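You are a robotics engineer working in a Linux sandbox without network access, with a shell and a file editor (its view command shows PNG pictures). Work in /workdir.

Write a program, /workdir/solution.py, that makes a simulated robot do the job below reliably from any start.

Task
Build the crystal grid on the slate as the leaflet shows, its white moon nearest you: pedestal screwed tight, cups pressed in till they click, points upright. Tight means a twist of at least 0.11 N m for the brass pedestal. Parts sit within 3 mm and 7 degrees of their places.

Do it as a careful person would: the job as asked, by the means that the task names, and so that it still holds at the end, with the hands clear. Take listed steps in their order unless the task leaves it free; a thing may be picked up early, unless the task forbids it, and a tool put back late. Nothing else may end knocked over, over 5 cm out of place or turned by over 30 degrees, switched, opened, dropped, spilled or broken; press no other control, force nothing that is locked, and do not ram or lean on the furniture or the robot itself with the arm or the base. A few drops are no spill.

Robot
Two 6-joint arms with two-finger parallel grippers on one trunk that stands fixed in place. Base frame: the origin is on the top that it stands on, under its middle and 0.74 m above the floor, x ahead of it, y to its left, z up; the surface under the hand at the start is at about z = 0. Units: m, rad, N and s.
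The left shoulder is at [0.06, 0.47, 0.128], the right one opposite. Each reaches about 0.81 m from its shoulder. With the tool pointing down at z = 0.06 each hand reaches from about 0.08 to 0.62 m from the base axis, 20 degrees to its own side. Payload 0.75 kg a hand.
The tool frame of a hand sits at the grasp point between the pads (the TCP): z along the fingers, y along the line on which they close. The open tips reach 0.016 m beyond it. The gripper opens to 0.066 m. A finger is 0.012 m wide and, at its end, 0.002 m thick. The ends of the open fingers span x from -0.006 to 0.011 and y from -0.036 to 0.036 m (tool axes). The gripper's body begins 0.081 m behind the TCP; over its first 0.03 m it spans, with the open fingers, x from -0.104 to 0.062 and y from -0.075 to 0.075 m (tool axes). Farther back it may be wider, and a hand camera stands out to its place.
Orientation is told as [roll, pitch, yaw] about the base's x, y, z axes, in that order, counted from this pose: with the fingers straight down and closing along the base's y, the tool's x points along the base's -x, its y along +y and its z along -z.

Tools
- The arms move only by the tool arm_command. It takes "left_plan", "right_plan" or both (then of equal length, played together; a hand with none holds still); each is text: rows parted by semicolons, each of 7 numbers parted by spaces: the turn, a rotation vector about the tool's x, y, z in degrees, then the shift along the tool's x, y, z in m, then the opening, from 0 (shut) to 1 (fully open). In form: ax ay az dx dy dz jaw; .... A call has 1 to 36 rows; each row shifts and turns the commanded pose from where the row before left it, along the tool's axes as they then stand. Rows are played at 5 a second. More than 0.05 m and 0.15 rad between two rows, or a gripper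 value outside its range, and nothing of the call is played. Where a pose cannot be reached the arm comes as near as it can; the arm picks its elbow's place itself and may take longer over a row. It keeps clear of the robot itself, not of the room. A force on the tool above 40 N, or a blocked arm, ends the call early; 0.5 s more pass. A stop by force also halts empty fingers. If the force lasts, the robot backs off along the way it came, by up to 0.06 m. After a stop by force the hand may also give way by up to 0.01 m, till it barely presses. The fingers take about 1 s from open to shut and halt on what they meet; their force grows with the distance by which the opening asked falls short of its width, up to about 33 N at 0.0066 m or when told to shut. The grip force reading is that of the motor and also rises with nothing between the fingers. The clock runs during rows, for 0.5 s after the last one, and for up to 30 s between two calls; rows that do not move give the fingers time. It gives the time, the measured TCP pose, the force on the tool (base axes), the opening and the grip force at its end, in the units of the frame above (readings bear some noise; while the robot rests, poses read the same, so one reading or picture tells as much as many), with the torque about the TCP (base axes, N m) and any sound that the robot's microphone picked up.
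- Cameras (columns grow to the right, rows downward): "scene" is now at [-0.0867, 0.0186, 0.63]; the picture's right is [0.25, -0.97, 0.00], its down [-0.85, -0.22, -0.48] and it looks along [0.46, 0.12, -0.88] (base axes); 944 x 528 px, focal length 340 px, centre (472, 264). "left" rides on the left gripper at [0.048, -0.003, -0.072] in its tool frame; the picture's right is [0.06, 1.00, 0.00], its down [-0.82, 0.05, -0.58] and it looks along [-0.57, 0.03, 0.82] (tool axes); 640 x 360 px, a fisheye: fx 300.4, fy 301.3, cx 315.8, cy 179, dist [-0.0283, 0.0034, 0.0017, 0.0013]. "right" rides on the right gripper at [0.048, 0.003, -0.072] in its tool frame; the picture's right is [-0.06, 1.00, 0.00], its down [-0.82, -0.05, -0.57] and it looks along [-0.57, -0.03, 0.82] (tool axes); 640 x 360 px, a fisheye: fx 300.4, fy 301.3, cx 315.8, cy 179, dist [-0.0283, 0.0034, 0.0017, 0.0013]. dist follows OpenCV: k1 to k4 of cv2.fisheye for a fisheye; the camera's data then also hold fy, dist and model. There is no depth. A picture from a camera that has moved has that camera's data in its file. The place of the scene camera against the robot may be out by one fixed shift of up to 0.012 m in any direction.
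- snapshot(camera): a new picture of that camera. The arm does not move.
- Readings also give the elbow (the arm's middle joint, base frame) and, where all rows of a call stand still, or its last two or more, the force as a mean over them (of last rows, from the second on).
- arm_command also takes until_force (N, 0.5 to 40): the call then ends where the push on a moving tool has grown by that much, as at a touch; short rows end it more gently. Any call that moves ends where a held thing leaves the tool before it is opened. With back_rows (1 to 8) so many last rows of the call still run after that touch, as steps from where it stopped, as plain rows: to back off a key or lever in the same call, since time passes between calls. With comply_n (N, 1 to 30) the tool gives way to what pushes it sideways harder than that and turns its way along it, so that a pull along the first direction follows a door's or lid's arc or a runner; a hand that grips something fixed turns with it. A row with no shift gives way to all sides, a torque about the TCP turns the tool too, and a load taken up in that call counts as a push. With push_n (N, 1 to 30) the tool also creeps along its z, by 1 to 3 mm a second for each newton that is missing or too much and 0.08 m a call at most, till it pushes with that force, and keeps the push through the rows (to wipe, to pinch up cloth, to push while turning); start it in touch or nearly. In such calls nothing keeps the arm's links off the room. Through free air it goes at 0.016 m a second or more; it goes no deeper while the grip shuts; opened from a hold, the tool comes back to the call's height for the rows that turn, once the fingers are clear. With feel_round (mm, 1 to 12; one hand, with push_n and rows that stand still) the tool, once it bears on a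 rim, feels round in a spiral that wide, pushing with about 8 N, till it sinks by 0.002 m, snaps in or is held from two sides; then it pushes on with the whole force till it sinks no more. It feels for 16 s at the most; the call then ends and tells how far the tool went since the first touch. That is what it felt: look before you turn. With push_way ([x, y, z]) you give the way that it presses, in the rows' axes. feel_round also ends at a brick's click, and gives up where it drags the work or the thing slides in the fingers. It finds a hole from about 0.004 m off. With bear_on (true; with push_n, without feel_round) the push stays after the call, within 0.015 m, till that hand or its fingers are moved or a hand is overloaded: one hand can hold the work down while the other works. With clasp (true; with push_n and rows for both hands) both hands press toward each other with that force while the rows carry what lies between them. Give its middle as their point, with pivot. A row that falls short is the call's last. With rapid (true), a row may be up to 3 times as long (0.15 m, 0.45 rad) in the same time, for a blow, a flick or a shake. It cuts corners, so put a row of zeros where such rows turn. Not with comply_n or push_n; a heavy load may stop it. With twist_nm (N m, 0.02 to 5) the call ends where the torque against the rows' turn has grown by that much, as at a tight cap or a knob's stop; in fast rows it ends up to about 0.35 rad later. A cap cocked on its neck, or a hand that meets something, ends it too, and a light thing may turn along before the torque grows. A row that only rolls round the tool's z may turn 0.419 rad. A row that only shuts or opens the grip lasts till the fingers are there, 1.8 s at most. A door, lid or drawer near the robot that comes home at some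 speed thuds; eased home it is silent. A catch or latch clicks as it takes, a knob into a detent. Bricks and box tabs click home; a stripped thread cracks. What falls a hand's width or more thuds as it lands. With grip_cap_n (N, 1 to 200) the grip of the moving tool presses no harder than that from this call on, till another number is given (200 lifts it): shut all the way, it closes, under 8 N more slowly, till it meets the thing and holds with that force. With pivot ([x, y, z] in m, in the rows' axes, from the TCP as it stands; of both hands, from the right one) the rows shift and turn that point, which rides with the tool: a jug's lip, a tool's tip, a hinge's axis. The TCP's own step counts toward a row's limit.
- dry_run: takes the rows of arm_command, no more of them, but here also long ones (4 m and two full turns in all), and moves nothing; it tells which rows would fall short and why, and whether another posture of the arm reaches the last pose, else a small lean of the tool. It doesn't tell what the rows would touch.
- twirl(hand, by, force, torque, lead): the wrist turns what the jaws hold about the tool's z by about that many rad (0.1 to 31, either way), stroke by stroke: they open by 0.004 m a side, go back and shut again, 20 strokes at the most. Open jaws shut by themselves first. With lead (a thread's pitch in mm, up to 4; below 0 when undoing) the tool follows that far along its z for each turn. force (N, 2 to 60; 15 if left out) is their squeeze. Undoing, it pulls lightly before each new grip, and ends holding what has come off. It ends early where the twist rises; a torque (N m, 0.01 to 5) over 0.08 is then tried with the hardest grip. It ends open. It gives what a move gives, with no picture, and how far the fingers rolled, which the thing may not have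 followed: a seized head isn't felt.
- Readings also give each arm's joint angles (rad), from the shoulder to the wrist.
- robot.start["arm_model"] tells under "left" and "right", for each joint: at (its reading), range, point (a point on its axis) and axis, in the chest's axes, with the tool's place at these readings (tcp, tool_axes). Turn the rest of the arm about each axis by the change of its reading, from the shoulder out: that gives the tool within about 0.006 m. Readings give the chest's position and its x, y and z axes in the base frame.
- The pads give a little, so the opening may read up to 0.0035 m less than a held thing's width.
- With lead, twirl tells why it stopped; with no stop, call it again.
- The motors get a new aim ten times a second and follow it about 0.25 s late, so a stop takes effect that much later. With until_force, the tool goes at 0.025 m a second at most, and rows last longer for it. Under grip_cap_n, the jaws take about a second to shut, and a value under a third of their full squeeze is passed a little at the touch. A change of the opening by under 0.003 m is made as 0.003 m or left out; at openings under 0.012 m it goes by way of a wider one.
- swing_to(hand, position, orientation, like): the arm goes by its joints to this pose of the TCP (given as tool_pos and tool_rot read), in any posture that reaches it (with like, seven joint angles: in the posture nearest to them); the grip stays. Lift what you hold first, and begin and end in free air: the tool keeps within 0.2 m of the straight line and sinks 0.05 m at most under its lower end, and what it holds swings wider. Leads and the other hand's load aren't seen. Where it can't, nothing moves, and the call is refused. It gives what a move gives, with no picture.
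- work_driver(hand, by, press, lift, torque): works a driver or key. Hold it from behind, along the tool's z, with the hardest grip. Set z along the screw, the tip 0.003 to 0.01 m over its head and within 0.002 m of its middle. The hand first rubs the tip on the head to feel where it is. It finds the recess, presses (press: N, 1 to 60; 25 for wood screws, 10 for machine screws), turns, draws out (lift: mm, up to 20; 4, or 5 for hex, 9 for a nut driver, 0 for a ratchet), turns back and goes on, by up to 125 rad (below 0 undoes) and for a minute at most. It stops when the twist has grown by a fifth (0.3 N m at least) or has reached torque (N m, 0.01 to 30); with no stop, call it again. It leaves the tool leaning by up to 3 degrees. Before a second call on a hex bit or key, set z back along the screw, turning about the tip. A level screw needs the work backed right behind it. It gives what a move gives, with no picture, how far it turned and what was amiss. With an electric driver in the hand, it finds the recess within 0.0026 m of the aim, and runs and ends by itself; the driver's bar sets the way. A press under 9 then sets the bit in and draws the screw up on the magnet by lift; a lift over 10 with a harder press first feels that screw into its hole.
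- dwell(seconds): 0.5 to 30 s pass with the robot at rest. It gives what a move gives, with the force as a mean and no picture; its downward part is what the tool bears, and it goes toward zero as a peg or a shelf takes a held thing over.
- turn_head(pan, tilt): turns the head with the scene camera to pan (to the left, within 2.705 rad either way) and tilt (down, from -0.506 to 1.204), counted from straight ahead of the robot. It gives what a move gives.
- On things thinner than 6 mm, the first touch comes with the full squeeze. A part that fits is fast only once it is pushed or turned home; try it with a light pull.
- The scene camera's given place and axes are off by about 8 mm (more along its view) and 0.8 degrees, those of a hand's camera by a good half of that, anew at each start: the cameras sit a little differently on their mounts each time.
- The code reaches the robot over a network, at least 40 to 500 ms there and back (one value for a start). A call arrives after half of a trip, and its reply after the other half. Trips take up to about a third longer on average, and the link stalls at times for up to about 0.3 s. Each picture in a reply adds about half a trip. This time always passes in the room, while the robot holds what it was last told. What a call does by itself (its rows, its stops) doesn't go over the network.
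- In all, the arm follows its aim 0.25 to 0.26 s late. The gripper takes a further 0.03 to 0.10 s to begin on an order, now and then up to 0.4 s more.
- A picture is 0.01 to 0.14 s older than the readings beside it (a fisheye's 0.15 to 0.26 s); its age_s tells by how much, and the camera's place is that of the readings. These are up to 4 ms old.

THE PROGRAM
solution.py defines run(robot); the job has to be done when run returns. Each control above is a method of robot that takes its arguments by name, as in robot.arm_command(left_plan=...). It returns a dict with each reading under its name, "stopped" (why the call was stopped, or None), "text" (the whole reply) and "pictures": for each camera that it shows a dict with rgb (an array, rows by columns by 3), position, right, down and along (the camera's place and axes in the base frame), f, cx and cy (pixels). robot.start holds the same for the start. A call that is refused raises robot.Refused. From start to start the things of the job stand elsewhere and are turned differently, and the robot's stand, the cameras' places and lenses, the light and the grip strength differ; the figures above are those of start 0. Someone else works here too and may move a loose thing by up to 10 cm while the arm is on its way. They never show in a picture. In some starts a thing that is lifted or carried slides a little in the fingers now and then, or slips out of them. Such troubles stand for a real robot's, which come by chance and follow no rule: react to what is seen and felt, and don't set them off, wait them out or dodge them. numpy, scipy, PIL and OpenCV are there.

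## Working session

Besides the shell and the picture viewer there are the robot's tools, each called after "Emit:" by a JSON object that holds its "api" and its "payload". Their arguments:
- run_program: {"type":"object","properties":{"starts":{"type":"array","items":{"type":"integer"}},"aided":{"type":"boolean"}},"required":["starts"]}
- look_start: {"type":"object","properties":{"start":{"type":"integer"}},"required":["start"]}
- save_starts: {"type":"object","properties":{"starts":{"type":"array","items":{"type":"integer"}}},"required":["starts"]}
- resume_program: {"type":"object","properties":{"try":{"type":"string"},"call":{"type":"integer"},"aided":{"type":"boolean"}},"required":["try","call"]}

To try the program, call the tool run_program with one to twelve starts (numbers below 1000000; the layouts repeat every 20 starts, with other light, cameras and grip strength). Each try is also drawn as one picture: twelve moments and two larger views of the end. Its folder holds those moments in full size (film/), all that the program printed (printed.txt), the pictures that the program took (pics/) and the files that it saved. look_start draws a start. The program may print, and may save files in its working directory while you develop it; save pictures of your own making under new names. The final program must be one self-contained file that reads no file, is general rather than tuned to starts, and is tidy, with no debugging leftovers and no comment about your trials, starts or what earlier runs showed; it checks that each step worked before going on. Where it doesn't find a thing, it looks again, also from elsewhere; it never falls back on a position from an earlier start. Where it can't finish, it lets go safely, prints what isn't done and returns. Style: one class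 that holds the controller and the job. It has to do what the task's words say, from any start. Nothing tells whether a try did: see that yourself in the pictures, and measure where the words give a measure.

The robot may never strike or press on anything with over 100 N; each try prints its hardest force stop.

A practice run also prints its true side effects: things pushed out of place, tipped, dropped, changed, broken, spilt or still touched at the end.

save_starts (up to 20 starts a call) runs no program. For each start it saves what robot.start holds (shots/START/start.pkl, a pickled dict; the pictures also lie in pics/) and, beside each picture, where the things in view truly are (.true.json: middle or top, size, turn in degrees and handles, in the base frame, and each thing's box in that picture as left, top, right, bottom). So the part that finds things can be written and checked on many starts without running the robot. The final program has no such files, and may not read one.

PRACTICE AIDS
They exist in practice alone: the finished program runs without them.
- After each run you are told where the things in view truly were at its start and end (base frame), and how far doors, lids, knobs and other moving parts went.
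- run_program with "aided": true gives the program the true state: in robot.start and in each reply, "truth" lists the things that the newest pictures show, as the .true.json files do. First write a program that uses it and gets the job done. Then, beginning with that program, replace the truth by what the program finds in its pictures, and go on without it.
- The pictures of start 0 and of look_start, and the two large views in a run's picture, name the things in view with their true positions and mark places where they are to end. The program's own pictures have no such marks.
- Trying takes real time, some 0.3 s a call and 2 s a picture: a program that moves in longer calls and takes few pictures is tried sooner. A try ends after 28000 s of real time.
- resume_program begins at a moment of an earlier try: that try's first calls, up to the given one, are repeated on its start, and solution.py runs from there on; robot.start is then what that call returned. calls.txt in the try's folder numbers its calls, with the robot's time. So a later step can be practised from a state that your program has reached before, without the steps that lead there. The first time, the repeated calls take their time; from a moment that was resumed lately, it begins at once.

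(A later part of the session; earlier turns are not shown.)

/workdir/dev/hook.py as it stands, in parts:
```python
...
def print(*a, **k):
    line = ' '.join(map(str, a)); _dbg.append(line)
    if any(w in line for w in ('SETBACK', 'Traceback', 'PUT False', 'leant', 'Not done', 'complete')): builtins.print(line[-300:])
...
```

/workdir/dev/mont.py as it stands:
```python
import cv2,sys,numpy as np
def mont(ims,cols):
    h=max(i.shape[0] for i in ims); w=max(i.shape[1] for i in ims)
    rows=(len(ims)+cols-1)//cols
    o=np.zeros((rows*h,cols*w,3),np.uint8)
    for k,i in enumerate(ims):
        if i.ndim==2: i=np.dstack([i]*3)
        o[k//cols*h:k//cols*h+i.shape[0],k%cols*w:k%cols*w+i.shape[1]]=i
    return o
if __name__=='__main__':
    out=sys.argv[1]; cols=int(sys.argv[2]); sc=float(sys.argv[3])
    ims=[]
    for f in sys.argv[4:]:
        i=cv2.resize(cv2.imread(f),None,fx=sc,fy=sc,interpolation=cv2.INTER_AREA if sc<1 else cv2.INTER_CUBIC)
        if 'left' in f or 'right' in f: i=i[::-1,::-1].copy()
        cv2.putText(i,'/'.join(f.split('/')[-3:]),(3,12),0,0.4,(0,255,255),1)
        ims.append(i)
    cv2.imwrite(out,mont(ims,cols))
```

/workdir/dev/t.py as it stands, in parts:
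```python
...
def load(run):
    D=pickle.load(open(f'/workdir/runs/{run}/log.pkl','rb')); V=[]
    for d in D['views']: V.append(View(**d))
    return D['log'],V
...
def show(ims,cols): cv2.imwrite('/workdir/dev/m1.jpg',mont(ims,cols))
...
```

Emit:
{"api": "run_program", "payload": {"starts": [0,1,2,3,4,5,6,7,8,9,11,16], "aided": true}}

```text
start 0: the program ran to its end; ended at 820 s after 644 calls; force stops 2, the hardest at 40 N; side effects: grid ball2 on the floor; picture: runs/014_start0/film.png
truly, at the start (base frame, m): amethyst ball middle [0.323, -0.23, 0.036], turned 90.0 degrees; red stone ball middle [0.176, -0.265, 0.03], turned 90.0 degrees; milky quartz point middle [0.118, 0.34, 0.039], turned 98.0 degrees; orange stone ball middle [0.176, 0.265, 0.03], turned 90.0 degrees; pink calcite point middle [0.183, 0.34, 0.039], turned 115.0 degrees; yellow stone ball middle [0.108, -0.265, 0.03], turned 90.0 degrees; milky quartz point middle [0.248, 0.34, 0.039], turned 132.0 degrees; green stone ball middle [0.108, 0.265, 0.03], turned 90.0 degrees; pink calcite point middle [0.118, -0.34, 0.039], turned 149.0 degrees; teal stone ball middle [0.244, -0.265, 0.03], turned 90.0 degrees; milky quartz point middle [0.183, -0.34, 0.039], turned 166.0 degrees; blue stone ball middle [0.244, 0.265, 0.03], turned 90.0 degrees; pink calcite point middle [0.248, -0.34, 0.039], turned -177.0 degrees; brass pedestal middle [0.323, 0.23, 0.037], turned 90.0 degrees; brass cup middle [0.118, 0.195, 0.025], turned 90.0 degrees; brass cup middle [0.178, 0.195, 0.025], turned 90.0 degrees
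truly, at the end (base frame, m): amethyst ball middle [0.218, -0.001, 0.097], turned 119.0 degrees; red stone ball middle [0.594, -0.318, 0.015], turned -111.0 degrees; milky quartz point middle [0.156, -0.001, 0.042], turned 90.0 degrees; orange stone ball middle [0.218, 0.107, 0.052], turned 80.0 degrees; pink calcite point middle [0.187, 0.053, 0.042], turned 91.0 degrees; milky quartz point middle [0.25, 0.053, 0.042], turned 90.0 degrees; green stone ball middle [0.312, -0.055, 0.052], turned 102.0 degrees; pink calcite point middle [0.187, -0.055, 0.042], turned 150.0 degrees; teal stone ball middle [0.218, -0.109, 0.052], turned 109.0 degrees; milky quartz point middle [0.249, -0.054, 0.042], turned -150.0 degrees; blue stone ball middle [0.125, -0.054, 0.039], turned 50.0 degrees; pink calcite point middle [0.28, 0.0, 0.042], turned -150.0 degrees; brass pedestal middle [0.218, -0.001, 0.053], turned -130.0 degrees; brass cup middle [0.125, 0.054, 0.028], turned 83.0 degrees; brass cup middle [0.218, 0.107, 0.028], turned 93.0 degrees; brass cup middle [0.312, 0.053, 0.028], turned 82.0 degrees
SETBACK cup stopped in row 4 (right hand): the held thing left the tool; the commanded pose is now the measured one
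SETBACK yellow stopped in row 1 (right hand): the force on the tool passed its limit at 40 N (the readings are from after the stop); the commanded pose is now the measured one
SETBACK red stopped in row 1 (right hand): the force on the tool passed its limit at 40 N (the readings are from after the stop); the commanded pose is now the measured one

start 1: the program ran to its end; ended at 742 s after 655 calls; force stops 0; side effects: none; picture: runs/014_start1/film.png
truly, at the start (base frame, m): amethyst ball middle [0.323, -0.23, 0.036], turned 90.0 degrees; red stone ball middle [0.176, -0.265, 0.03], turned 90.0 degrees; milky quartz point middle [0.118, 0.34, 0.039], turned 98.0 degrees; orange stone ball middle [0.176, 0.265, 0.03], turned 90.0 degrees; pink calcite point middle [0.183, 0.34, 0.039], turned 115.0 degrees; yellow stone ball middle [0.108, -0.265, 0.03], turned 90.0 degrees; milky quartz point middle [0.248, 0.34, 0.039], turned 132.0 degrees; green stone ball middle [0.108, 0.265, 0.03], turned 90.0 degrees; pink calcite point middle [0.118, -0.34, 0.039], turned 149.0 degrees; teal stone ball middle [0.244, -0.265, 0.03], turned 90.0 degrees; milky quartz point middle [0.183, -0.34, 0.039], turned 166.0 degrees; blue stone ball middle [0.244, 0.265, 0.03], turned 90.0 degrees; pink calcite point middle [0.248, -0.34, 0.039], turned -177.0 degrees; brass pedestal middle [0.323, 0.23, 0.037], turned 90.0 degrees; brass cup middle [0.118, 0.195, 0.025], turned 90.0 degrees; brass cup middle [0.178, 0.195, 0.025], turned 90.0 degrees
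truly, at the end (base frame, m): amethyst ball middle [0.218, 0.0, 0.097], turned 119.0 degrees; red stone ball middle [0.125, 0.054, 0.052], turned 111.0 degrees; milky quartz point middle [0.157, 0.0, 0.042], turned 90.0 degrees; orange stone ball middle [0.218, 0.108, 0.052], turned 84.0 degrees; pink calcite point middle [0.187, 0.053, 0.042], turned 90.0 degrees; yellow stone ball middle [0.312, 0.054, 0.052], turned 97.0 degrees; milky quartz point middle [0.249, 0.054, 0.042], turned 90.0 degrees; green stone ball middle [0.312, -0.054, 0.052], turned 104.0 degrees; pink calcite point middle [0.187, -0.054, 0.042], turned 150.0 degrees; teal stone ball middle [0.218, -0.108, 0.052], turned 108.0 degrees; milky quartz point middle [0.249, -0.054, 0.042], turned -150.0 degrees; blue stone ball middle [0.125, -0.054, 0.052], turned 56.0 degrees; pink calcite point middle [0.28, 0.001, 0.042], turned -150.0 degrees; brass pedestal middle [0.218, 0.0, 0.053], turned 137.0 degrees; brass cup middle [0.125, 0.054, 0.028], turned 82.0 degrees; brass cup middle [0.218, 0.108, 0.028], turned 89.0 degrees

start 2: the program ran to its end; ended at 776 s after 633 calls; force stops 2, the hardest at 44 N; side effects: none; picture: runs/014_start2/film.png
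truly, at the start (base frame, m): amethyst ball middle [0.323, -0.23, 0.036], turned 90.0 degrees; red stone ball middle [0.176, -0.265, 0.03], turned 90.0 degrees; milky quartz point middle [0.118, 0.34, 0.039], turned 98.0 degrees; orange stone ball middle [0.176, 0.265, 0.03], turned 90.0 degrees; pink calcite point middle [0.183, 0.34, 0.039], turned 115.0 degrees; yellow stone ball middle [0.108, -0.265, 0.03], turned 90.0 degrees; milky quartz point middle [0.248, 0.34, 0.039], turned 132.0 degrees; green stone ball middle [0.108, 0.265, 0.03], turned 90.0 degrees; pink calcite point middle [0.118, -0.34, 0.039], turned 149.0 degrees; teal stone ball middle [0.244, -0.265, 0.03], turned 90.0 degrees; milky quartz point middle [0.183, -0.34, 0.039], turned 166.0 degrees; blue stone ball middle [0.244, 0.265, 0.03], turned 90.0 degrees; pink calcite point middle [0.248, -0.34, 0.039], turned -177.0 degrees; brass pedestal middle [0.323, 0.23, 0.037], turned 90.0 degrees; brass cup middle [0.118, 0.195, 0.025], turned 90.0 degrees; brass cup middle [0.178, 0.195, 0.025], turned 90.0 degrees
truly, at the end (base frame, m): amethyst ball middle [0.218, 0.0, 0.097], turned 118.0 degrees; red stone ball middle [0.176, -0.265, 0.03], turned 90.0 degrees; milky quartz point middle [0.156, -0.001, 0.042], turned 89.0 degrees; orange stone ball middle [0.218, 0.108, 0.052], turned 84.0 degrees; pink calcite point middle [0.188, 0.053, 0.042], turned 90.0 degrees; yellow stone ball middle [0.564, -0.327, 0.015], turned 116.0 degrees; milky quartz point middle [0.249, 0.054, 0.042], turned 90.0 degrees; green stone ball middle [0.312, -0.054, 0.052], turned 104.0 degrees; pink calcite point middle [0.188, -0.054, 0.042], turned 150.0 degrees; teal stone ball middle [0.218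, -0.108, 0.052], turned 109.0 degrees; milky quartz point middle [0.25, -0.054, 0.042], turned 150.0 degrees; blue stone ball middle [0.125, -0.054, 0.052], turned 55.0 degrees; pink calcite point middle [0.281, 0.0, 0.042], turned -151.0 degrees; brass pedestal middle [0.218, 0.0, 0.053], turned -134.0 degrees; brass cup middle [0.125, 0.054, 0.028], turned 90.0 degrees; brass cup middle [0.218, 0.108, 0.028], turned 90.0 degrees
SETBACK yellow stopped in row 1 (right hand): the force on the tool passed its limit at 40 N (the readings are from after the stop); the commanded pose is now the measured one
SETBACK red stopped in row 1 (right hand): the force on the tool passed its limit at 44 N (the readings are from after the stop); the commanded pose is now the measured one

start 3: the program ran to its end; ended at 640 s after 554 calls; force stops 0; side effects: none; picture: runs/014_start3/film.png
truly, at the start (base frame, m): amethyst ball middle [0.323, -0.23, 0.036], turned 90.0 degrees; red stone ball middle [0.176, -0.265, 0.03], turned 90.0 degrees; milky quartz point middle [0.118, 0.34, 0.039], turned 98.0 degrees; orange stone ball middle [0.176, 0.265, 0.03], turned 90.0 degrees; pink calcite point middle [0.183, 0.34, 0.039], turned 115.0 degrees; yellow stone ball middle [0.108, -0.265, 0.03], turned 90.0 degrees; milky quartz point middle [0.248, 0.34, 0.039], turned 132.0 degrees; green stone ball middle [0.108, 0.265, 0.03], turned 90.0 degrees; pink calcite point middle [0.118, -0.34, 0.039], turned 149.0 degrees; teal stone ball middle [0.244, -0.265, 0.03], turned 90.0 degrees; milky quartz point middle [0.183, -0.34, 0.039], turned 166.0 degrees; blue stone ball middle [0.244, 0.265, 0.03], turned 90.0 degrees; pink calcite point middle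 [0.248, -0.34, 0.039], turned -177.0 degrees; brass pedestal middle [0.323, 0.23, 0.037], turned 90.0 degrees; brass cup middle [0.118, 0.195, 0.025], turned 90.0 degrees; brass cup middle [0.178, 0.195, 0.025], turned 90.0 degrees
truly, at the end (base frame, m): amethyst ball middle [0.218, -0.001, 0.056], turned 119.0 degrees; red stone ball middle [0.125, 0.054, 0.052], turned 112.0 degrees; milky quartz point middle [0.156, 0.0, 0.042], turned 90.0 degrees; orange stone ball middle [0.227, 0.041, 0.04], turned -160.0 degrees; pink calcite point middle [0.187, 0.053, 0.042], turned 90.0 degrees; yellow stone ball middle [0.312, 0.054, 0.052], turned 76.0 degrees; milky quartz point middle [0.25, 0.053, 0.042], turned 90.0 degrees; green stone ball middle [0.312, -0.054, 0.052], turned 103.0 degrees; pink calcite point middle [0.187, -0.053, 0.042], turned 150.0 degrees; teal stone ball middle [0.218, -0.108, 0.052], turned 109.0 degrees; milky quartz point middle [0.25, -0.053, 0.042], turned 150.0 degrees; blue stone ball middle [0.125, -0.054, 0.052], turned 29.0 degrees; pink calcite point middle [0.28, 0.0, 0.042], turned -151.0 degrees; brass pedestal middle [0.34, 0.147, 0.037], turned 84.0 degrees; brass cup middle [0.125, 0.054, 0.028], turned 83.0 degrees; brass cup middle [0.259, 0.153, 0.021], turned 179.0 degrees
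SETBACK pedestal missed
SETBACK cup stopped in row 3 (left hand): the held thing left the tool; the commanded pose is now the measured one
  PUT False [-0.1  0.3  1.1  0.9  0.4 -0.3] 0.61

start 4: the program ran to its end; ended at 758 s after 671 calls; force stops 1, the hardest at 40 N; side effects: grid ball0 on the floor; picture: runs/014_start4/film.png
truly, at the start (base frame, m): amethyst ball middle [0.323, -0.23, 0.036], turned 90.0 degrees; red stone ball middle [0.176, -0.265, 0.03], turned 90.0 degrees; milky quartz point middle [0.118, 0.34, 0.039], turned 98.0 degrees; orange stone ball middle [0.176, 0.265, 0.03], turned 90.0 degrees; pink calcite point middle [0.183, 0.34, 0.039], turned 115.0 degrees; yellow stone ball middle [0.108, -0.265, 0.03], turned 90.0 degrees; milky quartz point middle [0.248, 0.34, 0.039], turned 132.0 degrees; green stone ball middle [0.108, 0.265, 0.03], turned 90.0 degrees; pink calcite point middle [0.118, -0.34, 0.039], turned 149.0 degrees; teal stone ball middle [0.244, -0.265, 0.03], turned 90.0 degrees; milky quartz point middle [0.183, -0.34, 0.039], turned 166.0 degrees; blue stone ball middle [0.244, 0.265, 0.03], turned 90.0 degrees; pink calcite point middle [0.248, -0.34, 0.039], turned -177.0 degrees; brass pedestal middle [0.323, 0.23, 0.037], turned 90.0 degrees; brass cup middle [0.118, 0.195, 0.025], turned 90.0 degrees; brass cup middle [0.178, 0.195, 0.025], turned 90.0 degrees
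truly, at the end (base frame, m): amethyst ball middle [0.219, -0.001, 0.097], turned 118.0 degrees; milky quartz point middle [0.157, -0.001, 0.042], turned 90.0 degrees; orange stone ball middle [0.219, 0.107, 0.052], turned 85.0 degrees; pink calcite point middle [0.188, 0.053, 0.042], turned 89.0 degrees; yellow stone ball middle [0.312, 0.054, 0.052], turned 92.0 degrees; milky quartz point middle [0.25, 0.053, 0.042], turned 90.0 degrees; green stone ball middle [0.312, -0.054, 0.052], turned 94.0 degrees; pink calcite point middle [0.187, -0.054, 0.042], turned 150.0 degrees; teal stone ball middle [0.219, -0.109, 0.052], turned 110.0 degrees; milky quartz point middle [0.169, -0.382, 0.019], turned 112.0 degrees; blue stone ball middle [0.125, -0.055, 0.052], turned 51.0 degrees; pink calcite point middle [0.281, 0.0, 0.042], turned -150.0 degrees; brass pedestal middle [0.219, -0.001, 0.053], turned -140.0 degrees; brass cup middle [0.125, 0.053, 0.028], turned 83.0 degrees; brass cup middle [0.219, 0.107, 0.028], turned 94.0 degrees; brass cup middle [0.312, 0.054, 0.028], turned 90.0 degrees
  PUT False [-0.2 -0.5  1.4 -1.   0.4 -0.2] 0.51
SETBACK white stopped in row 1 (right hand): the held thing left the tool; the commanded pose is now the measured one
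SETBACK red stopped in row 1 (right hand): the force on the tool passed its limit at 40 N (the readings are from after the stop); the commanded pose is now the measured one

start 5: the program ran to its end; ended at 48 s after 23 calls; force stops 0; side effects: none; picture: runs/014_start5/film.png
truly, at the start (base frame, m): amethyst ball middle [0.323, -0.23, 0.036], turned 90.0 degrees; red stone ball middle [0.176, -0.265, 0.03], turned 90.0 degrees; milky quartz point middle [0.118, 0.34, 0.039], turned 98.0 degrees; orange stone ball middle [0.176, 0.265, 0.03], turned 90.0 degrees; pink calcite point middle [0.183, 0.34, 0.039], turned 115.0 degrees; yellow stone ball middle [0.108, -0.265, 0.03], turned 90.0 degrees; milky quartz point middle [0.248, 0.34, 0.039], turned 132.0 degrees; green stone ball middle [0.108, 0.265, 0.03], turned 90.0 degrees; pink calcite point middle [0.118, -0.34, 0.039], turned 149.0 degrees; teal stone ball middle [0.244, -0.265, 0.03], turned 90.0 degrees; milky quartz point middle [0.183, -0.34, 0.039], turned 166.0 degrees; blue stone ball middle [0.244, 0.265, 0.03], turned 90.0 degrees; pink calcite point middle [0.248, -0.34, 0.039], turned -177.0 degrees; brass pedestal middle [0.323, 0.23, 0.037], turned 90.0 degrees; brass cup middle [0.118, 0.195, 0.025], turned 90.0 degrees; brass cup middle [0.178, 0.195, 0.025], turned 90.0 degrees
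truly, at the end (base frame, m): amethyst ball middle [0.323, -0.23, 0.036], turned 90.0 degrees; red stone ball middle [0.176, -0.265, 0.03], turned 90.0 degrees; milky quartz point middle [0.118, 0.34, 0.039], turned 98.0 degrees; orange stone ball middle [0.176, 0.265, 0.03], turned 90.0 degrees; pink calcite point middle [0.183, 0.34, 0.039], turned 115.0 degrees; yellow stone ball middle [0.108, -0.265, 0.03], turned 90.0 degrees; milky quartz point middle [0.248, 0.34, 0.039], turned 132.0 degrees; green stone ball middle [0.108, 0.265, 0.03], turned 90.0 degrees; pink calcite point middle [0.118, -0.34, 0.039], turned 149.0 degrees; teal stone ball middle [0.244, -0.265, 0.03], turned 90.0 degrees; milky quartz point middle [0.183, -0.34, 0.039], turned 166.0 degrees; blue stone ball middle [0.244, 0.265, 0.03], turned 90.0 degrees; pink calcite point middle [0.248, -0.34, 0.039], turned -177.0 degrees; brass pedestal middle [0.323, 0.23, 0.037], turned 90.0 degrees; brass cup middle [0.118, 0.195, 0.025], turned 90.0 degrees; brass cup middle [0.178, 0.195, 0.025], turned 90.0 degrees
round(gap(slate, np.eye(4)) * [1e3, 1e3, 1e3, 57, 57, 57], 1), round((value ** 2).sum())) #DBG
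                                                                                                       ^^^^^
UnboundLocalError: cannot access local variable 'value' where it is not associated with a value

start 6: the program ran to its end; ended at 806 s after 654 calls; force stops 2, the hardest at 40 N; side effects: grid ball2 on the floor; picture: runs/014_start6/film.png
truly, at the start (base frame, m): amethyst ball middle [0.323, -0.23, 0.036], turned 90.0 degrees; red stone ball middle [0.176, -0.265, 0.03], turned 90.0 degrees; milky quartz point middle [0.118, 0.34, 0.039], turned 98.0 degrees; orange stone ball middle [0.176, 0.265, 0.03], turned 90.0 degrees; pink calcite point middle [0.183, 0.34, 0.039], turned 115.0 degrees; yellow stone ball middle [0.108, -0.265, 0.03], turned 90.0 degrees; milky quartz point middle [0.248, 0.34, 0.039], turned 132.0 degrees; green stone ball middle [0.108, 0.265, 0.03], turned 90.0 degrees; pink calcite point middle [0.118, -0.34, 0.039], turned 149.0 degrees; teal stone ball middle [0.244, -0.265, 0.03], turned 90.0 degrees; milky quartz point middle [0.183, -0.34, 0.039], turned 166.0 degrees; blue stone ball middle [0.244, 0.265, 0.03], turned 90.0 degrees; pink calcite point middle [0.248, -0.34, 0.039], turned -177.0 degrees; brass pedestal middle [0.323, 0.23, 0.037], turned 90.0 degrees; brass cup middle [0.118, 0.195, 0.025], turned 90.0 degrees; brass cup middle [0.178, 0.195, 0.025], turned 90.0 degrees
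truly, at the end (base frame, m): amethyst ball middle [0.218, 0.0, 0.097], turned 119.0 degrees; red stone ball middle [0.34, -0.299, 0.024], turned 151.0 degrees; milky quartz point middle [0.156, 0.0, 0.042], turned 90.0 degrees; orange stone ball middle [0.218, 0.108, 0.052], turned 85.0 degrees; pink calcite point middle [0.187, 0.053, 0.042], turned 90.0 degrees; yellow stone ball middle [-2.301, 0.665, -0.725], turned -56.0 degrees; milky quartz point middle [0.249, 0.054, 0.042], turned 89.0 degrees; green stone ball middle [0.312, -0.054, 0.052], turned 100.0 degrees; pink calcite point middle [0.187, -0.053, 0.042], turned 150.0 degrees; teal stone ball middle [0.218, -0.108, 0.052], turned 109.0 degrees; milky quartz point middle [0.249, -0.054, 0.042], turned 150.0 degrees; blue stone ball middle [0.125, -0.054, 0.052], turned 55.0 degrees; pink calcite point middle [0.28, 0.001, 0.042], turned -150.0 degrees; brass pedestal middle [0.218, 0.0, 0.053], turned -157.0 degrees; brass cup middle [0.125, 0.054, 0.028], turned 83.0 degrees; brass cup middle [0.218, 0.108, 0.028], turned 91.0 degrees
SETBACK yellow stopped in row 1 (right hand): the force on the tool passed its limit at 40 N (the readings are from after the stop); the commanded pose is now the measured one
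SETBACK red stopped in row 1 (right hand): the force on the tool passed its limit at 40 N (the readings are from after the stop); the commanded pose is now the measured one

start 7: the program ran to its end; ended at 762 s after 659 calls; force stops 1, the hardest at 40 N; side effects: none; picture: runs/014_start7/film.png
truly, at the start (base frame, m): amethyst ball middle [0.323, -0.23, 0.036], turned 90.0 degrees; red stone ball middle [0.176, -0.265, 0.03], turned 90.0 degrees; milky quartz point middle [0.118, 0.34, 0.039], turned 98.0 degrees; orange stone ball middle [0.176, 0.265, 0.03], turned 90.0 degrees; pink calcite point middle [0.183, 0.34, 0.039], turned 115.0 degrees; yellow stone ball middle [0.108, -0.265, 0.03], turned 90.0 degrees; milky quartz point middle [0.248, 0.34, 0.039], turned 132.0 degrees; green stone ball middle [0.108, 0.265, 0.03], turned 90.0 degrees; pink calcite point middle [0.118, -0.34, 0.039], turned 149.0 degrees; teal stone ball middle [0.244, -0.265, 0.03], turned 90.0 degrees; milky quartz point middle [0.183, -0.34, 0.039], turned 166.0 degrees; blue stone ball middle [0.244, 0.265, 0.03], turned 90.0 degrees; pink calcite point middle [0.248, -0.34, 0.039], turned -177.0 degrees; brass pedestal middle [0.323, 0.23, 0.037], turned 90.0 degrees; brass cup middle [0.118, 0.195, 0.025], turned 90.0 degrees; brass cup middle [0.178, 0.195, 0.025], turned 90.0 degrees
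truly, at the end (base frame, m): amethyst ball middle [0.218, 0.0, 0.097], turned 119.0 degrees; red stone ball middle [0.125, 0.054, 0.052], turned 117.0 degrees; milky quartz point middle [0.156, -0.001, 0.042], turned 90.0 degrees; orange stone ball middle [0.218, 0.108, 0.052], turned 83.0 degrees; pink calcite point middle [0.187, 0.053, 0.042], turned 90.0 degrees; yellow stone ball middle [0.59, -0.304, 0.015], turned 13.0 degrees; milky quartz point middle [0.249, 0.053, 0.042], turned 90.0 degrees; green stone ball middle [0.312, -0.054, 0.052], turned 106.0 degrees; pink calcite point middle [0.187, -0.054, 0.042], turned 150.0 degrees; teal stone ball middle [0.218, -0.108, 0.052], turned 108.0 degrees; milky quartz point middle [0.25, -0.054, 0.042], turned -150.0 degrees; blue stone ball middle [0.125, -0.054, 0.052], turned 55.0 degrees; pink calcite point middle [0.28, -0.001, 0.042], turned -150.0 degrees; brass pedestal middle [0.218, 0.0, 0.053], turned -139.0 degrees; brass cup middle [0.125, 0.054, 0.028], turned 83.0 degrees; brass cup middle [0.218, 0.108, 0.028], turned 90.0 degrees
SETBACK yellow stopped in row 1 (right hand): the force on the tool passed its limit at 40 N (the readings are from after the stop); the commanded pose is now the measured one

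start 8: the program ran to its end; ended at 705 s after 531 calls; force stops 2, the hardest at 63 N; side effects: none; picture: runs/014_start8/film.png
truly, at the start (base frame, m): amethyst ball middle [0.323, -0.23, 0.036], turned 90.0 degrees; red stone ball middle [0.176, -0.265, 0.03], turned 90.0 degrees; milky quartz point middle [0.118, 0.34, 0.039], turned 98.0 degrees; orange stone ball middle [0.176, 0.265, 0.03], turned 90.0 degrees; pink calcite point middle [0.183, 0.34, 0.039], turned 115.0 degrees; yellow stone ball middle [0.108, -0.265, 0.03], turned 90.0 degrees; milky quartz point middle [0.248, 0.34, 0.039], turned 132.0 degrees; green stone ball middle [0.108, 0.265, 0.03], turned 90.0 degrees; pink calcite point middle [0.118, -0.34, 0.039], turned 149.0 degrees; teal stone ball middle [0.244, -0.265, 0.03], turned 90.0 degrees; milky quartz point middle [0.183, -0.34, 0.039], turned 166.0 degrees; blue stone ball middle [0.244, 0.265, 0.03], turned 90.0 degrees; pink calcite point middle [0.248, -0.34, 0.039], turned -177.0 degrees; brass pedestal middle [0.323, 0.23, 0.037], turned 90.0 degrees; brass cup middle [0.118, 0.195, 0.025], turned 90.0 degrees; brass cup middle [0.178, 0.195, 0.025], turned 90.0 degrees
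truly, at the end (base frame, m): amethyst ball middle [0.217, 0.0, 0.056], turned 119.0 degrees; red stone ball middle [0.125, 0.054, 0.052], turned 115.0 degrees; milky quartz point middle [0.156, -0.001, 0.042], turned 90.0 degrees; orange stone ball middle [0.176, 0.265, 0.03], turned 97.0 degrees; pink calcite point middle [0.187, 0.053, 0.042], turned 90.0 degrees; yellow stone ball middle [0.312, 0.054, 0.039], turned 76.0 degrees; milky quartz point middle [0.249, 0.053, 0.042], turned 89.0 degrees; green stone ball middle [0.312, -0.054, 0.052], turned 103.0 degrees; pink calcite point middle [0.187, -0.054, 0.042], turned 151.0 degrees; teal stone ball middle [0.218, -0.108, 0.052], turned 108.0 degrees; milky quartz point middle [0.249, -0.053, 0.042], turned 150.0 degrees; blue stone ball middle [0.125, -0.054, 0.052], turned 56.0 degrees; pink calcite point middle [0.28, -0.001, 0.042], turned -150.0 degrees; brass pedestal middle [0.28, 0.188, 0.037], turned 92.0 degrees; brass cup middle [0.125, 0.054, 0.028], turned 83.0 degrees; brass cup middle [0.218, 0.108, 0.028], turned 91.0 degrees
SETBACK pedestal missed
SETBACK cup stopped in row 3 (left hand): the force on the tool passed its limit at 63 N (the readings are from after the stop); the commanded pose is now the measured one
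SETBACK orange stopped in row 1 (left hand): the force on the tool passed its limit at 40 N (the readings are from after the stop); the commanded pose is now the measured one

start 9: the program ran to its end; ended at 1111 s after 724 calls; force stops 0; side effects: none; picture: runs/014_start9/film.png
truly, at the start (base frame, m): amethyst ball middle [0.323, -0.23, 0.036], turned 90.0 degrees; red stone ball middle [0.176, -0.265, 0.03], turned 90.0 degrees; milky quartz point middle [0.118, 0.34, 0.039], turned 98.0 degrees; orange stone ball middle [0.176, 0.265, 0.03], turned 90.0 degrees; pink calcite point middle [0.183, 0.34, 0.039], turned 115.0 degrees; yellow stone ball middle [0.108, -0.265, 0.03], turned 90.0 degrees; milky quartz point middle [0.248, 0.34, 0.039], turned 132.0 degrees; green stone ball middle [0.108, 0.265, 0.03], turned 90.0 degrees; pink calcite point middle [0.118, -0.34, 0.039], turned 149.0 degrees; teal stone ball middle [0.244, -0.265, 0.03], turned 90.0 degrees; milky quartz point middle [0.183, -0.34, 0.039], turned 166.0 degrees; blue stone ball middle [0.244, 0.265, 0.03], turned 90.0 degrees; pink calcite point middle [0.248, -0.34, 0.039], turned -177.0 degrees; brass pedestal middle [0.323, 0.23, 0.037], turned 90.0 degrees; brass cup middle [0.118, 0.195, 0.025], turned 90.0 degrees; brass cup middle [0.178, 0.195, 0.025], turned 90.0 degrees
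truly, at the end (base frame, m): amethyst ball middle [0.218, 0.001, 0.097], turned 119.0 degrees; red stone ball middle [0.125, 0.055, 0.052], turned 111.0 degrees; milky quartz point middle [0.151, 0.022, 0.035], turned -2.0 degrees; orange stone ball middle [0.218, 0.109, 0.052], turned 85.0 degrees; pink calcite point middle [0.187, 0.055, 0.042], turned 89.0 degrees; yellow stone ball middle [0.312, 0.055, 0.052], turned 77.0 degrees; milky quartz point middle [0.249, 0.054, 0.042], turned 90.0 degrees; green stone ball middle [0.312, -0.054, 0.053], turned 102.0 degrees; pink calcite point middle [0.188, -0.052, 0.042], turned 151.0 degrees; teal stone ball middle [0.218, -0.107, 0.052], turned 112.0 degrees; milky quartz point middle [0.25, -0.053, 0.042], turned 150.0 degrees; blue stone ball middle [0.125, -0.053, 0.052], turned 55.0 degrees; pink calcite point middle [0.281, 0.001, 0.042], turned -150.0 degrees; brass pedestal middle [0.218, 0.001, 0.053], turned 137.0 degrees; brass cup middle [0.125, 0.055, 0.028], turned 83.0 degrees; brass cup middle [0.218, 0.109, 0.028], turned 91.0 degrees
  PUT False [ 0.7  1.3  1.1  6.7 -3.7  0. ] 0.84
  PUT False [-0.1 -0.3  1.1 -1.8  1.   0.1] 0.54
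  PUT False [ 0.4  0.6  0.7  0.1 -0.   0.4] 0.55
  PUT False [-0.7  2.2 -0.1  4.4  1.9  0.4] 0.24
  PUT False [-0.1 -0.2  1.7  0.  -0.   0. ] 0.83

start 11: the program ran to its end; ended at 933 s after 665 calls; force stops 2, the hardest at 41 N; side effects: grid ball2 on the floor; picture: runs/014_start11/film.png
truly, at the start (base frame, m): amethyst ball middle [0.323, -0.23, 0.036], turned 90.0 degrees; red stone ball middle [0.176, -0.265, 0.03], turned 90.0 degrees; milky quartz point middle [0.118, 0.34, 0.039], turned 98.0 degrees; orange stone ball middle [0.176, 0.265, 0.03], turned 90.0 degrees; pink calcite point middle [0.183, 0.34, 0.039], turned 115.0 degrees; yellow stone ball middle [0.108, -0.265, 0.03], turned 90.0 degrees; milky quartz point middle [0.248, 0.34, 0.039], turned 132.0 degrees; green stone ball middle [0.108, 0.265, 0.03], turned 90.0 degrees; pink calcite point middle [0.118, -0.34, 0.039], turned 149.0 degrees; teal stone ball middle [0.244, -0.265, 0.03], turned 90.0 degrees; milky quartz point middle [0.183, -0.34, 0.039], turned 166.0 degrees; blue stone ball middle [0.244, 0.265, 0.03], turned 90.0 degrees; pink calcite point middle [0.248, -0.34, 0.039], turned -177.0 degrees; brass pedestal middle [0.323, 0.23, 0.037], turned 90.0 degrees; brass cup middle [0.118, 0.195, 0.025], turned 90.0 degrees; brass cup middle [0.178, 0.195, 0.025], turned 90.0 degrees
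truly, at the end (base frame, m): amethyst ball middle [0.219, -0.001, 0.097], turned 118.0 degrees; red stone ball middle [0.108, -0.265, 0.03], turned 96.0 degrees; milky quartz point middle [0.157, -0.001, 0.042], turned 90.0 degrees; orange stone ball middle [0.219, 0.107, 0.052], turned 84.0 degrees; pink calcite point middle [0.188, 0.053, 0.042], turned 90.0 degrees; yellow stone ball middle [-0.431, -0.228, -0.725], turned 89.0 degrees; milky quartz point middle [0.25, 0.053, 0.042], turned 89.0 degrees; green stone ball middle [0.312, -0.055, 0.052], turned 102.0 degrees; pink calcite point middle [0.188, -0.055, 0.042], turned 150.0 degrees; teal stone ball middle [0.219, -0.109, 0.052], turned 108.0 degrees; milky quartz point middle [0.25, -0.054, 0.042], turned -150.0 degrees; blue stone ball middle [0.125, -0.055, 0.052], turned 55.0 degrees; pink calcite point middle [0.281, 0.0, 0.042], turned -150.0 degrees; brass pedestal middle [0.219, -0.001, 0.053], turned -135.0 degrees; brass cup middle [0.125, 0.053, 0.028], turned 83.0 degrees; brass cup middle [0.219, 0.107, 0.028], turned 91.0 degrees
SETBACK yellow stopped in row 1 (right hand): the force on the tool passed its limit at 40 N (the readings are from after the stop); the commanded pose is now the measured one
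SETBACK red stopped in row 1 (right hand): the force on the tool passed its limit at 41 N (the readings are from after the stop); the commanded pose is now the measured one

start 16: the program ran to its end; ended at 765 s after 656 calls; force stops 2, the hardest at 45 N; side effects: grid ball2 on the floor; picture: runs/014_start16/film.png
truly, at the start (base frame, m): amethyst ball middle [0.323, -0.23, 0.036], turned 90.0 degrees; red stone ball middle [0.176, -0.265, 0.03], turned 90.0 degrees; milky quartz point middle [0.118, 0.34, 0.039], turned 98.0 degrees; orange stone ball middle [0.176, 0.265, 0.03], turned 90.0 degrees; pink calcite point middle [0.183, 0.34, 0.039], turned 115.0 degrees; yellow stone ball middle [0.108, -0.265, 0.03], turned 90.0 degrees; milky quartz point middle [0.248, 0.34, 0.039], turned 132.0 degrees; green stone ball middle [0.108, 0.265, 0.03], turned 90.0 degrees; pink calcite point middle [0.118, -0.34, 0.039], turned 149.0 degrees; teal stone ball middle [0.244, -0.265, 0.03], turned 90.0 degrees; milky quartz point middle [0.183, -0.34, 0.039], turned 166.0 degrees; blue stone ball middle [0.244, 0.265, 0.03], turned 90.0 degrees; pink calcite point middle [0.248, -0.34, 0.039], turned -177.0 degrees; brass pedestal middle [0.323, 0.23, 0.037], turned 90.0 degrees; brass cup middle [0.118, 0.195, 0.025], turned 90.0 degrees; brass cup middle [0.178, 0.195, 0.025], turned 90.0 degrees
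truly, at the end (base frame, m): amethyst ball middle [0.218, 0.0, 0.097], turned 119.0 degrees; red stone ball middle [0.176, -0.265, 0.03], turned 90.0 degrees; milky quartz point middle [0.156, -0.001, 0.042], turned 90.0 degrees; orange stone ball middle [0.218, 0.108, 0.052], turned 84.0 degrees; pink calcite point middle [0.187, 0.053, 0.042], turned 90.0 degrees; milky quartz point middle [0.249, 0.054, 0.042], turned 90.0 degrees; green stone ball middle [0.312, -0.054, 0.052], turned 101.0 degrees; pink calcite point middle [0.187, -0.054, 0.042], turned 150.0 degrees; teal stone ball middle [0.218, -0.108, 0.052], turned 109.0 degrees; milky quartz point middle [0.249, -0.054, 0.042], turned 150.0 degrees; blue stone ball middle [0.125, -0.054, 0.052], turned 55.0 degrees; pink calcite point middle [0.281, 0.0, 0.042], turned -150.0 degrees; brass pedestal middle [0.218, 0.0, 0.053], turned -139.0 degrees; brass cup middle [0.125, 0.054, 0.028], turned 83.0 degrees; brass cup middle [0.218, 0.108, 0.028], turned 91.0 degrees; brass cup middle [0.312, 0.054, 0.028], turned 90.0 degrees
SETBACK yellow stopped in row 1 (right hand): the force on the tool passed its limit at 45 N (the readings are from after the stop); the commanded pose is now the measured one
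SETBACK red stopped in row 1 (right hand): the force on the tool passed its limit at 40 N (the readings are from after the stop); the commanded pose is now the measured one
```

```bash
cd /workdir; f(){ grep -B$3 -m1 "SETBACK $2" runs/014_start$1/dbg.txt | cut -c1-170; echo; }; f 0 cup 6; f 3 cup 6; f 4 white 6; f 2 yellow 5; f 8 orange 4; f 3 pedestal 5;  f 8 pedestal 5; f 8 cup 4; grep -A4 -e '== yellow' -e '== green' runs/014_start1/dbg.txt | cut -c1-150; head -16 runs/014_start5/dbg.txt | cut -c1-100
```

```text
== cup 0.118 -0.195 268
  far  [ 0.1 -0.1 -0.1  0.1  0.1  0. ] 0.69 0.70
  near [ 0.1  0.1 -0.1  0.2  0.1  0. ] 0.74
 275   360s at grasp [-0.1  0.2 -0.8 -0.  -0.  -0.3] F [0.2, -0.2, 1.8] 0.05 e6 3 w 44.1 0.1
 276   361s gripped [-0.3 -0.1 -1.  -0.  -0.  -0.3] F [0.6, 0.4, 4.7] 0.02 e6 3 w 21.8 33.1
  [279] arm_command stopped in row 4 (right hand): the held thing left the tool; the commanded pose is now the measured one ['stopped in row 4 (right hand): the held thin
SETBACK cup stopped in row 4 (right hand): the held thing left the tool; the commanded pose is now the measured one

== cup 0.178 0.195 91
  far  [ 0.2  0.1 -0.  -0.3 -0.4 -0. ] 0.60 0.60
  near [ 0.2  0.  -0.8 -0.4 -0.4  0. ] 0.64
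  98   133s at grasp [-0.3 -0.3 -0.6  0.1 -0.2  0.1] F [2.1, -4.6, -1.9] 0.04 e6 1 w 44.4 0.0
  99   134s gripped [-0.1 -0.1 -0.5  0.2 -0.3  0.1] F [0.5, -2.2, 0.1] 0.02 e6 -2 w 22.2 33.2
  [102] arm_command stopped in row 3 (left hand): the held thing left the tool; the commanded pose is now the measured one ['stopped in row 3 (left hand): the held thing 
SETBACK cup stopped in row 3 (left hand): the held thing left the tool; the commanded pose is now the measured one

== white 0.183 -0.34 383
  far  [ 0.  -0.5  0.1  0.   0.2 16.1] 0.60 0.63
  near [ 0.  -0.4  0.7  0.5 -0.2 16.1] 0.63
 390   441s at grasp [ 0.2  0.2 -0.7 -0.1  0.1 -0.3] F [2.8, 3.0, 0.2] -0.03 e6 3 w 39.9 0.0
 391   442s gripped [-0.1  0.2 -0.8 -0.2  0.  -0.4] F [2.6, 2.4, 1.6] 0.04 e6 -3 w 18.9 25.9
  [394] arm_command stopped in row 1 (right hand): the held thing left the tool; the commanded pose is now the measured one ['stopped in row 1 (right hand): the held thin
SETBACK white stopped in row 1 (right hand): the held thing left the tool; the commanded pose is now the measured one

== yellow 0.108 -0.265 553
  far  [ 0.1  0.8 -1.   0.   0.   0. ] 0.84 0.84
  near [ 0.4  1.6 -3.5  0.   0.  -0. ] 0.81
 565   697s at grasp [ 0.   1.7  1.9  0.2  0.2 -0.6] F [-5.8, -6.1, 36.3] -0.07 e6 -1 w 49.3 0.0
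  [566] arm_command stopped in row 1 (right hand): the force on the tool passed its limit at 40 N (the readings are from after the stop); the commanded pose is now the me
SETBACK yellow stopped in row 1 (right hand): the force on the tool passed its limit at 40 N (the readings are from after the stop); the commanded pose is now the measure

  [427] arm_command None ['stops so far: 1, the hardest at 63 N']
  [428] arm_command None ['stops so far: 1, the hardest at 63 N']
 428   574s at grasp [ 0.8 -1.   3.  -0.2  0.1 -0. ] F [-6.9, 7.0, 32.1] 0.14 e6 1 w 50.1 0.0
  [429] arm_command stopped in row 1 (left hand): the force on the tool passed its limit at 40 N (the readings are from after the stop); the commanded pose is now the mea
SETBACK orange stopped in row 1 (left hand): the force on the tool passed its limit at 40 N (the readings are from after the stop); the commanded pose is now the measured

== pedestal 0.323 0.23 39
  far  [-0.6 -0.4 -1.8 -0.4  0.9 -0. ] 0.66 0.71
  near [-0.5 -0.6 -2.6 -0.4  1.1 -0.1] 0.04
  48    77s at grasp [-0.2  0.1 -0.8  0.1 -0.  -0.4] F [-1.7, 0.1, -2.3] 0.0 e6 -1 w 54.0 0.0
  49    78s gripped [-0.3 -0.2 -0.4  0.1 -0.  -0.3] F [0.0, -0.1, -3.5] 0.05 e6 -2 w 0.0 25.6
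SETBACK pedestal missed

== pedestal 0.323 0.23 39
  far  [ 0.1  0.  -0.5  0.2  0.6 -0. ] 0.73 0.73
  near [ 0.1  0.  -0.7  0.2  0.7 -0. ] 0.06
  45    84s at grasp [ 0.2  0.6 -1.1  0.2  0.1 -0.2] F [-0.4, 0.0, 1.1] 0.01 e6 -1 w 54.1 0.1
  46    86s gripped [ 0.1  0.5 -1.6  0.1  0.  -0.2] F [1.2, -0.3, 0.8] 0.04 e6 -1 w 0.0 16.3
SETBACK pedestal missed

== cup 0.238 0.195 52
  far  [ 0.3 -0.3  0.  -0.1  0.2 -0. ] 0.69 0.70
  near [ 0.1 -0.3 -0.6  0.   0.2  0. ] 0.68
  [57] arm_command stopped in row 3 (left hand): the force on the tool passed its limit at 63 N (the readings are from after the stop); the commanded pose is now the meas
SETBACK cup stopped in row 3 (left hand): the force on the tool passed its limit at 63 N (the readings are from after the stop); the commanded pose is now the measured on

== green 0.108 0.265 480
  far  [ 0.4  0.5 -0.2 -0.   0.  -0. ] 0.82 0.81
  near [ 0.3 -0.3 -1.7 -0.   0.  -0. ] 0.82
 485   555s at grasp [-0.2 -0.1  0.3 -0.2 -0.  -0. ] F [0.6, -0.6, 1.7] 0.04 e6 -9 w 50.0 0.1
 486   556s gripped [ 0.9  0.7 -0.1 -0.1  0.1 -0. ] F [0.8, -2.5, 5.3] -0.02 e6 1 w 28.1 20.8
--
== yellow 0.108 -0.265 547
  far  [ 0.7  1.8 -0.5 -0.  -0.  -0. ] 0.80 0.76
  near [ 0.5  2.3 -5.  -0.  -0.  -0.1] 0.77
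 559   637s at grasp [-0.1 -2.8  3.1 -0.4 -0.2  0. ] F [-0.1, 5.2, 1.3] 0.0 e6 -10 w 50.0 0.0
 560   638s gripped [ 1.5 -5.1  3.  -0.2  0.1 -0.5] F [1.1, 3.0, 1.9] 0.0 e6 -2 w 27.7 21.4
1699 [[ 1.   0.   0.   0.2]
 [-0.   1.   0.  -0. ]
 [-0.  -0.   1.   0. ]
 [ 0.   0.   0.   1. ]]
left 1588 [ 4.6 -6.3 -3.5 -1.2 -2.1 -0.9] 1
left 1586 [ 6.4  2.3 -2.6  0.2 -0.  -0.3] 6
left 3626 [ 0.   1.  -0.9 -0.2  0.   0.1] 13
left 3229 [ 0.3  0.1 -0.  -0.1 -0.2  0.1] 19
left 3972 [-1.   0.1  0.3 -0.3 -0.   0. ] 32
left 4065 [-0.2 -0.4 -0.  -0.   0.   0.1] 36
left 3382 [-0.3 -0.4 -0.4 -0.   0.  -0. ] 45
left 3184 [ 0.  -0.1 -0.2  0.1  0.1  0. ] 52
[ -0.9  -9.2  -2.1  -1.1   7.8  -6.3  -3.6 -10.6  10.1  45.8  22.4   9.   -0.2  -6.5  -2.    5.2  -0
Traceback (most recent call last):
  File "solution.py", line 820, in run
    try: experiment(job)
```

```bash
cd /workdir/dev; cat > b11.py <<'E'
from t import *
ims=[]
def im(v,g=1.3):
    i=np.clip(v.rgb*g,0,255).astype(np.uint8)[...,::-1]
    return i[::-1,::-1].copy() if v.tool is not None else i[100:460,152:792].copy()
for s,n in ((0,'cup'),(3,'cup'),(4,'white')):
    log,V=load(f'014_start{s}')
    k=[i for i,v in enumerate(V) if getattr(v,'what','')=='setback' and v.part==n][0]
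    ims+=[im(V[k]),im(V[k+1],1.7)]
    print([ (t['name'],t['centre'],t['tilt'],t['foot_top_z']) for t in log[V[k+1].call-1]['o']['truth'] if t['tilt']>5])
log,V=load('014_start5'); ims.append(im(V[-1],1)); ims.append(im(V[1],1))
show(ims,2); cv2.imwrite('m1.jpg',cv2.resize(cv2.imread('m1.jpg'),None,fx=0.85,fy=0.85,interpolation=cv2.INTER_AREA))
E
python3 b11.py; cd ..; grep -B13 'PUT False' runs/014_start9/dbg.txt | grep -v slate | cut -c1-90 | sed -n '1,13p;27,52p'
```

```text
[]
[('brass cup', [0.259, 0.153, 0.021], 88, [0.005, 0.037])]
[('milky quartz point', [0.169, -0.382, 0.019], 90, [0.004, 0.034])]
  held [ -3.4   0.  -18.1  -0.2  -0.2 -59.4] -> [ 0.5  0.3 -0.5 -0.1 -0.7 -0. ] 0.25 w 22.
 357   542s lined up [-0.9 -0.7 13.6 -0.  -0.1  0.3] F [3.8, 6.5, -1.0] -0.03 e6 -3 w 22.1
 358   543s sink [ 0.5 -0.8 11.2  0.1  0.2 -0.2] F [-3.3, -6.0, -0.3] 0.06 e6 7 w 22.1 33.
 359   545s sink [ 0.7 -0.7  8.9  0.3  0.1 -0.3] F [0.3, 0.6, 0.6] 0.0 e6 5 w 22.1 33.3
 360   546s sink [ 0.3 -0.2  7.6  0.2  0.  -0.3] F [-0.4, 1.0, 1.4] 0.05 e6 2 w 22.1 32.7
 361   548s sink [-0.1 -0.7  5.1  0.  -0.  -0.2] F [1.1, -0.4, 2.5] -0.04 e6 -8 w 22.1 32.
 362   549s sink [ 0.4 -0.1  3.4  0.  -0.  -0.3] F [0.8, 0.4, 1.6] -0.06 e6 -8 w 22.1 32.8
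 363   550s press 12 [-0.5 -0.9 -1.6 -0.2  0.1  0.2] F [1.7, 2.2, 10.9] -0.01 e6 -2 w 21.6
 364   552s press 18 [-0.6 -0.9 -2.  -0.2 -0.   0.3] F [2.8, 0.5, 18.9] -0.08 e6 -2 w 21.6
 365   553s press 24 [-0.6 -0.9 -2.  -0.2 -0.3  0.3] F [2.9, 3.4, 23.9] 0.02 e6 -4 w 21.6 
 366   554s press 30 [-0.6 -0.9 -2.  -0.2 -0.3  0.3] F [1.7, -0.3, 29.2] -0.06 e6 -3 w 21.
  PUT False [ 0.7  1.3  1.1  6.7 -3.7  0. ] 0.84
--
--
 441   671s lined up [ 0.4 -0.1 13.5  0.1 -0.1  0.2] F [0.0, -1.4, -1.8] -0.01 e6 -4 w 18.
 442   672s sink [-0.   1.1 12.9  0.5 -0.  -0.3] F [-0.5, 1.1, 5.9] 0.0 e6 0 w 18.7 32.8
 443   675s rock [ 0.2  1.  12.8  0.1  0.1 -0. ] F [-2.9, -6.8, 1.9] -0.09 e6 -6 w 18.7 33
 444   676s sink [-0.1  1.  12.5  0.  -0.1  0.1] F [-1.8, -5.3, 8.4] -0.11 e6 -7 w 18.7 33
 445   679s rock [-0.  -0.2  9.2 -0.2  0.2 -0.2] F [-2.3, -5.5, 1.1] -0.09 e6 -9 w 18.7 32
 446   681s sink [-0.4 -0.   3.6  0.2 -0.   0.1] F [-0.2, 0.5, 1.9] -0.07 e6 -6 w 18.7 33.
 447   682s sink [-0.1 -0.   2.7  0.2 -0.   0. ] F [-2.7, -3.6, 10.0] -0.04 e6 -6 w 18.7 3
 448   685s rock [-0.1  0.2  2.7  0.2  0.1 -0.1] F [-3.6, -6.2, 3.0] -0.11 e6 -7 w 18.7 33
 449   687s sink [-0.1  0.3  2.6  0.1  0.2  0. ] F [-2.6, -5.4, 10.6] -0.09 e6 -5 w 18.7 3
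 450   689s rock [-0.2  0.2  2.6  0.3 -0.1 -0.2] F [-2.9, -7.1, 6.9] -0.14 e6 -10 w 18.7 3
 451   691s sink [-0.2  0.1  2.6  0.5 -0.2  0. ] F [0.1, -0.8, 16.3] -0.13 e6 -8 w 18.7 33
  PUT False [ 0.4  0.6  0.7  0.1 -0.   0.4] 0.55
--
 476   730s lined up [-1.6  0.3 13.6  0.1 -0.1 -0.4] F [0.3, 2.4, -0.8] 0.08 e6 1 w 18.7 3
 477   731s sink [ 1.1 -0.3 12.1 -0.5 -0.1  0. ] F [-0.2, -0.2, 0.1] -0.07 e6 10 w 18.7 32
 478   732s sink [ 0.8 -1.3 11.3 -0.7 -0.1  0.2] F [1.1, 0.4, -0.1] -0.01 e6 6 w 18.7 32.9
 479   735s rock [ 1.  -0.3 10.8 -0.6 -0.3  0.1] F [1.2, -7.1, -1.0] -0.06 e6 6 w 18.7 33.
 480   737s sink [ 0.3 -1.1 10.9 -0.7 -0.2  0.2] F [-2.2, 6.7, -0.9] 0.03 e6 -5 w 18.7 33.
 481   740s rock [ 1.4 -0.6 11.7 -0.6 -0.4  0.3] F [2.2, -6.6, -0.8] -0.06 e6 3 w 18.7 32.
 482   741s sink [ 0.2 -0.9 10.8 -0.8 -0.1  0.1] F [-0.6, 3.2, 4.1] 0.04 e6 -2 w 18.7 33.3
 483   744s rock [ 1.1 -2.7 11.9 -0.9 -0.1 -0. ] F [2.8, -8.8, 1.2] -0.07 e6 10 w 18.7 32.
 484   745s sink [ 1.1 -2.5 11.8 -1.2 -0.2  0.4] F [1.8, -4.7, 9.7] -0.05 e6 4 w 18.7 33.4
 485   748s rock [ 0.8 -2.1 11.7 -1.5 -0.5  0.1] F [2.4, -8.1, 2.4] -0.07 e6 7 w 18.7 32.5
 486   750s sink [ 0.9 -2.3 11.7 -1.2 -0.3  0.1] F [-0.9, 5.7, 3.0] -0.05 e6 7 w 18.7 33.4
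  PUT False [-0.7  2.2 -0.1  4.4  1.9  0.4] 0.24
```

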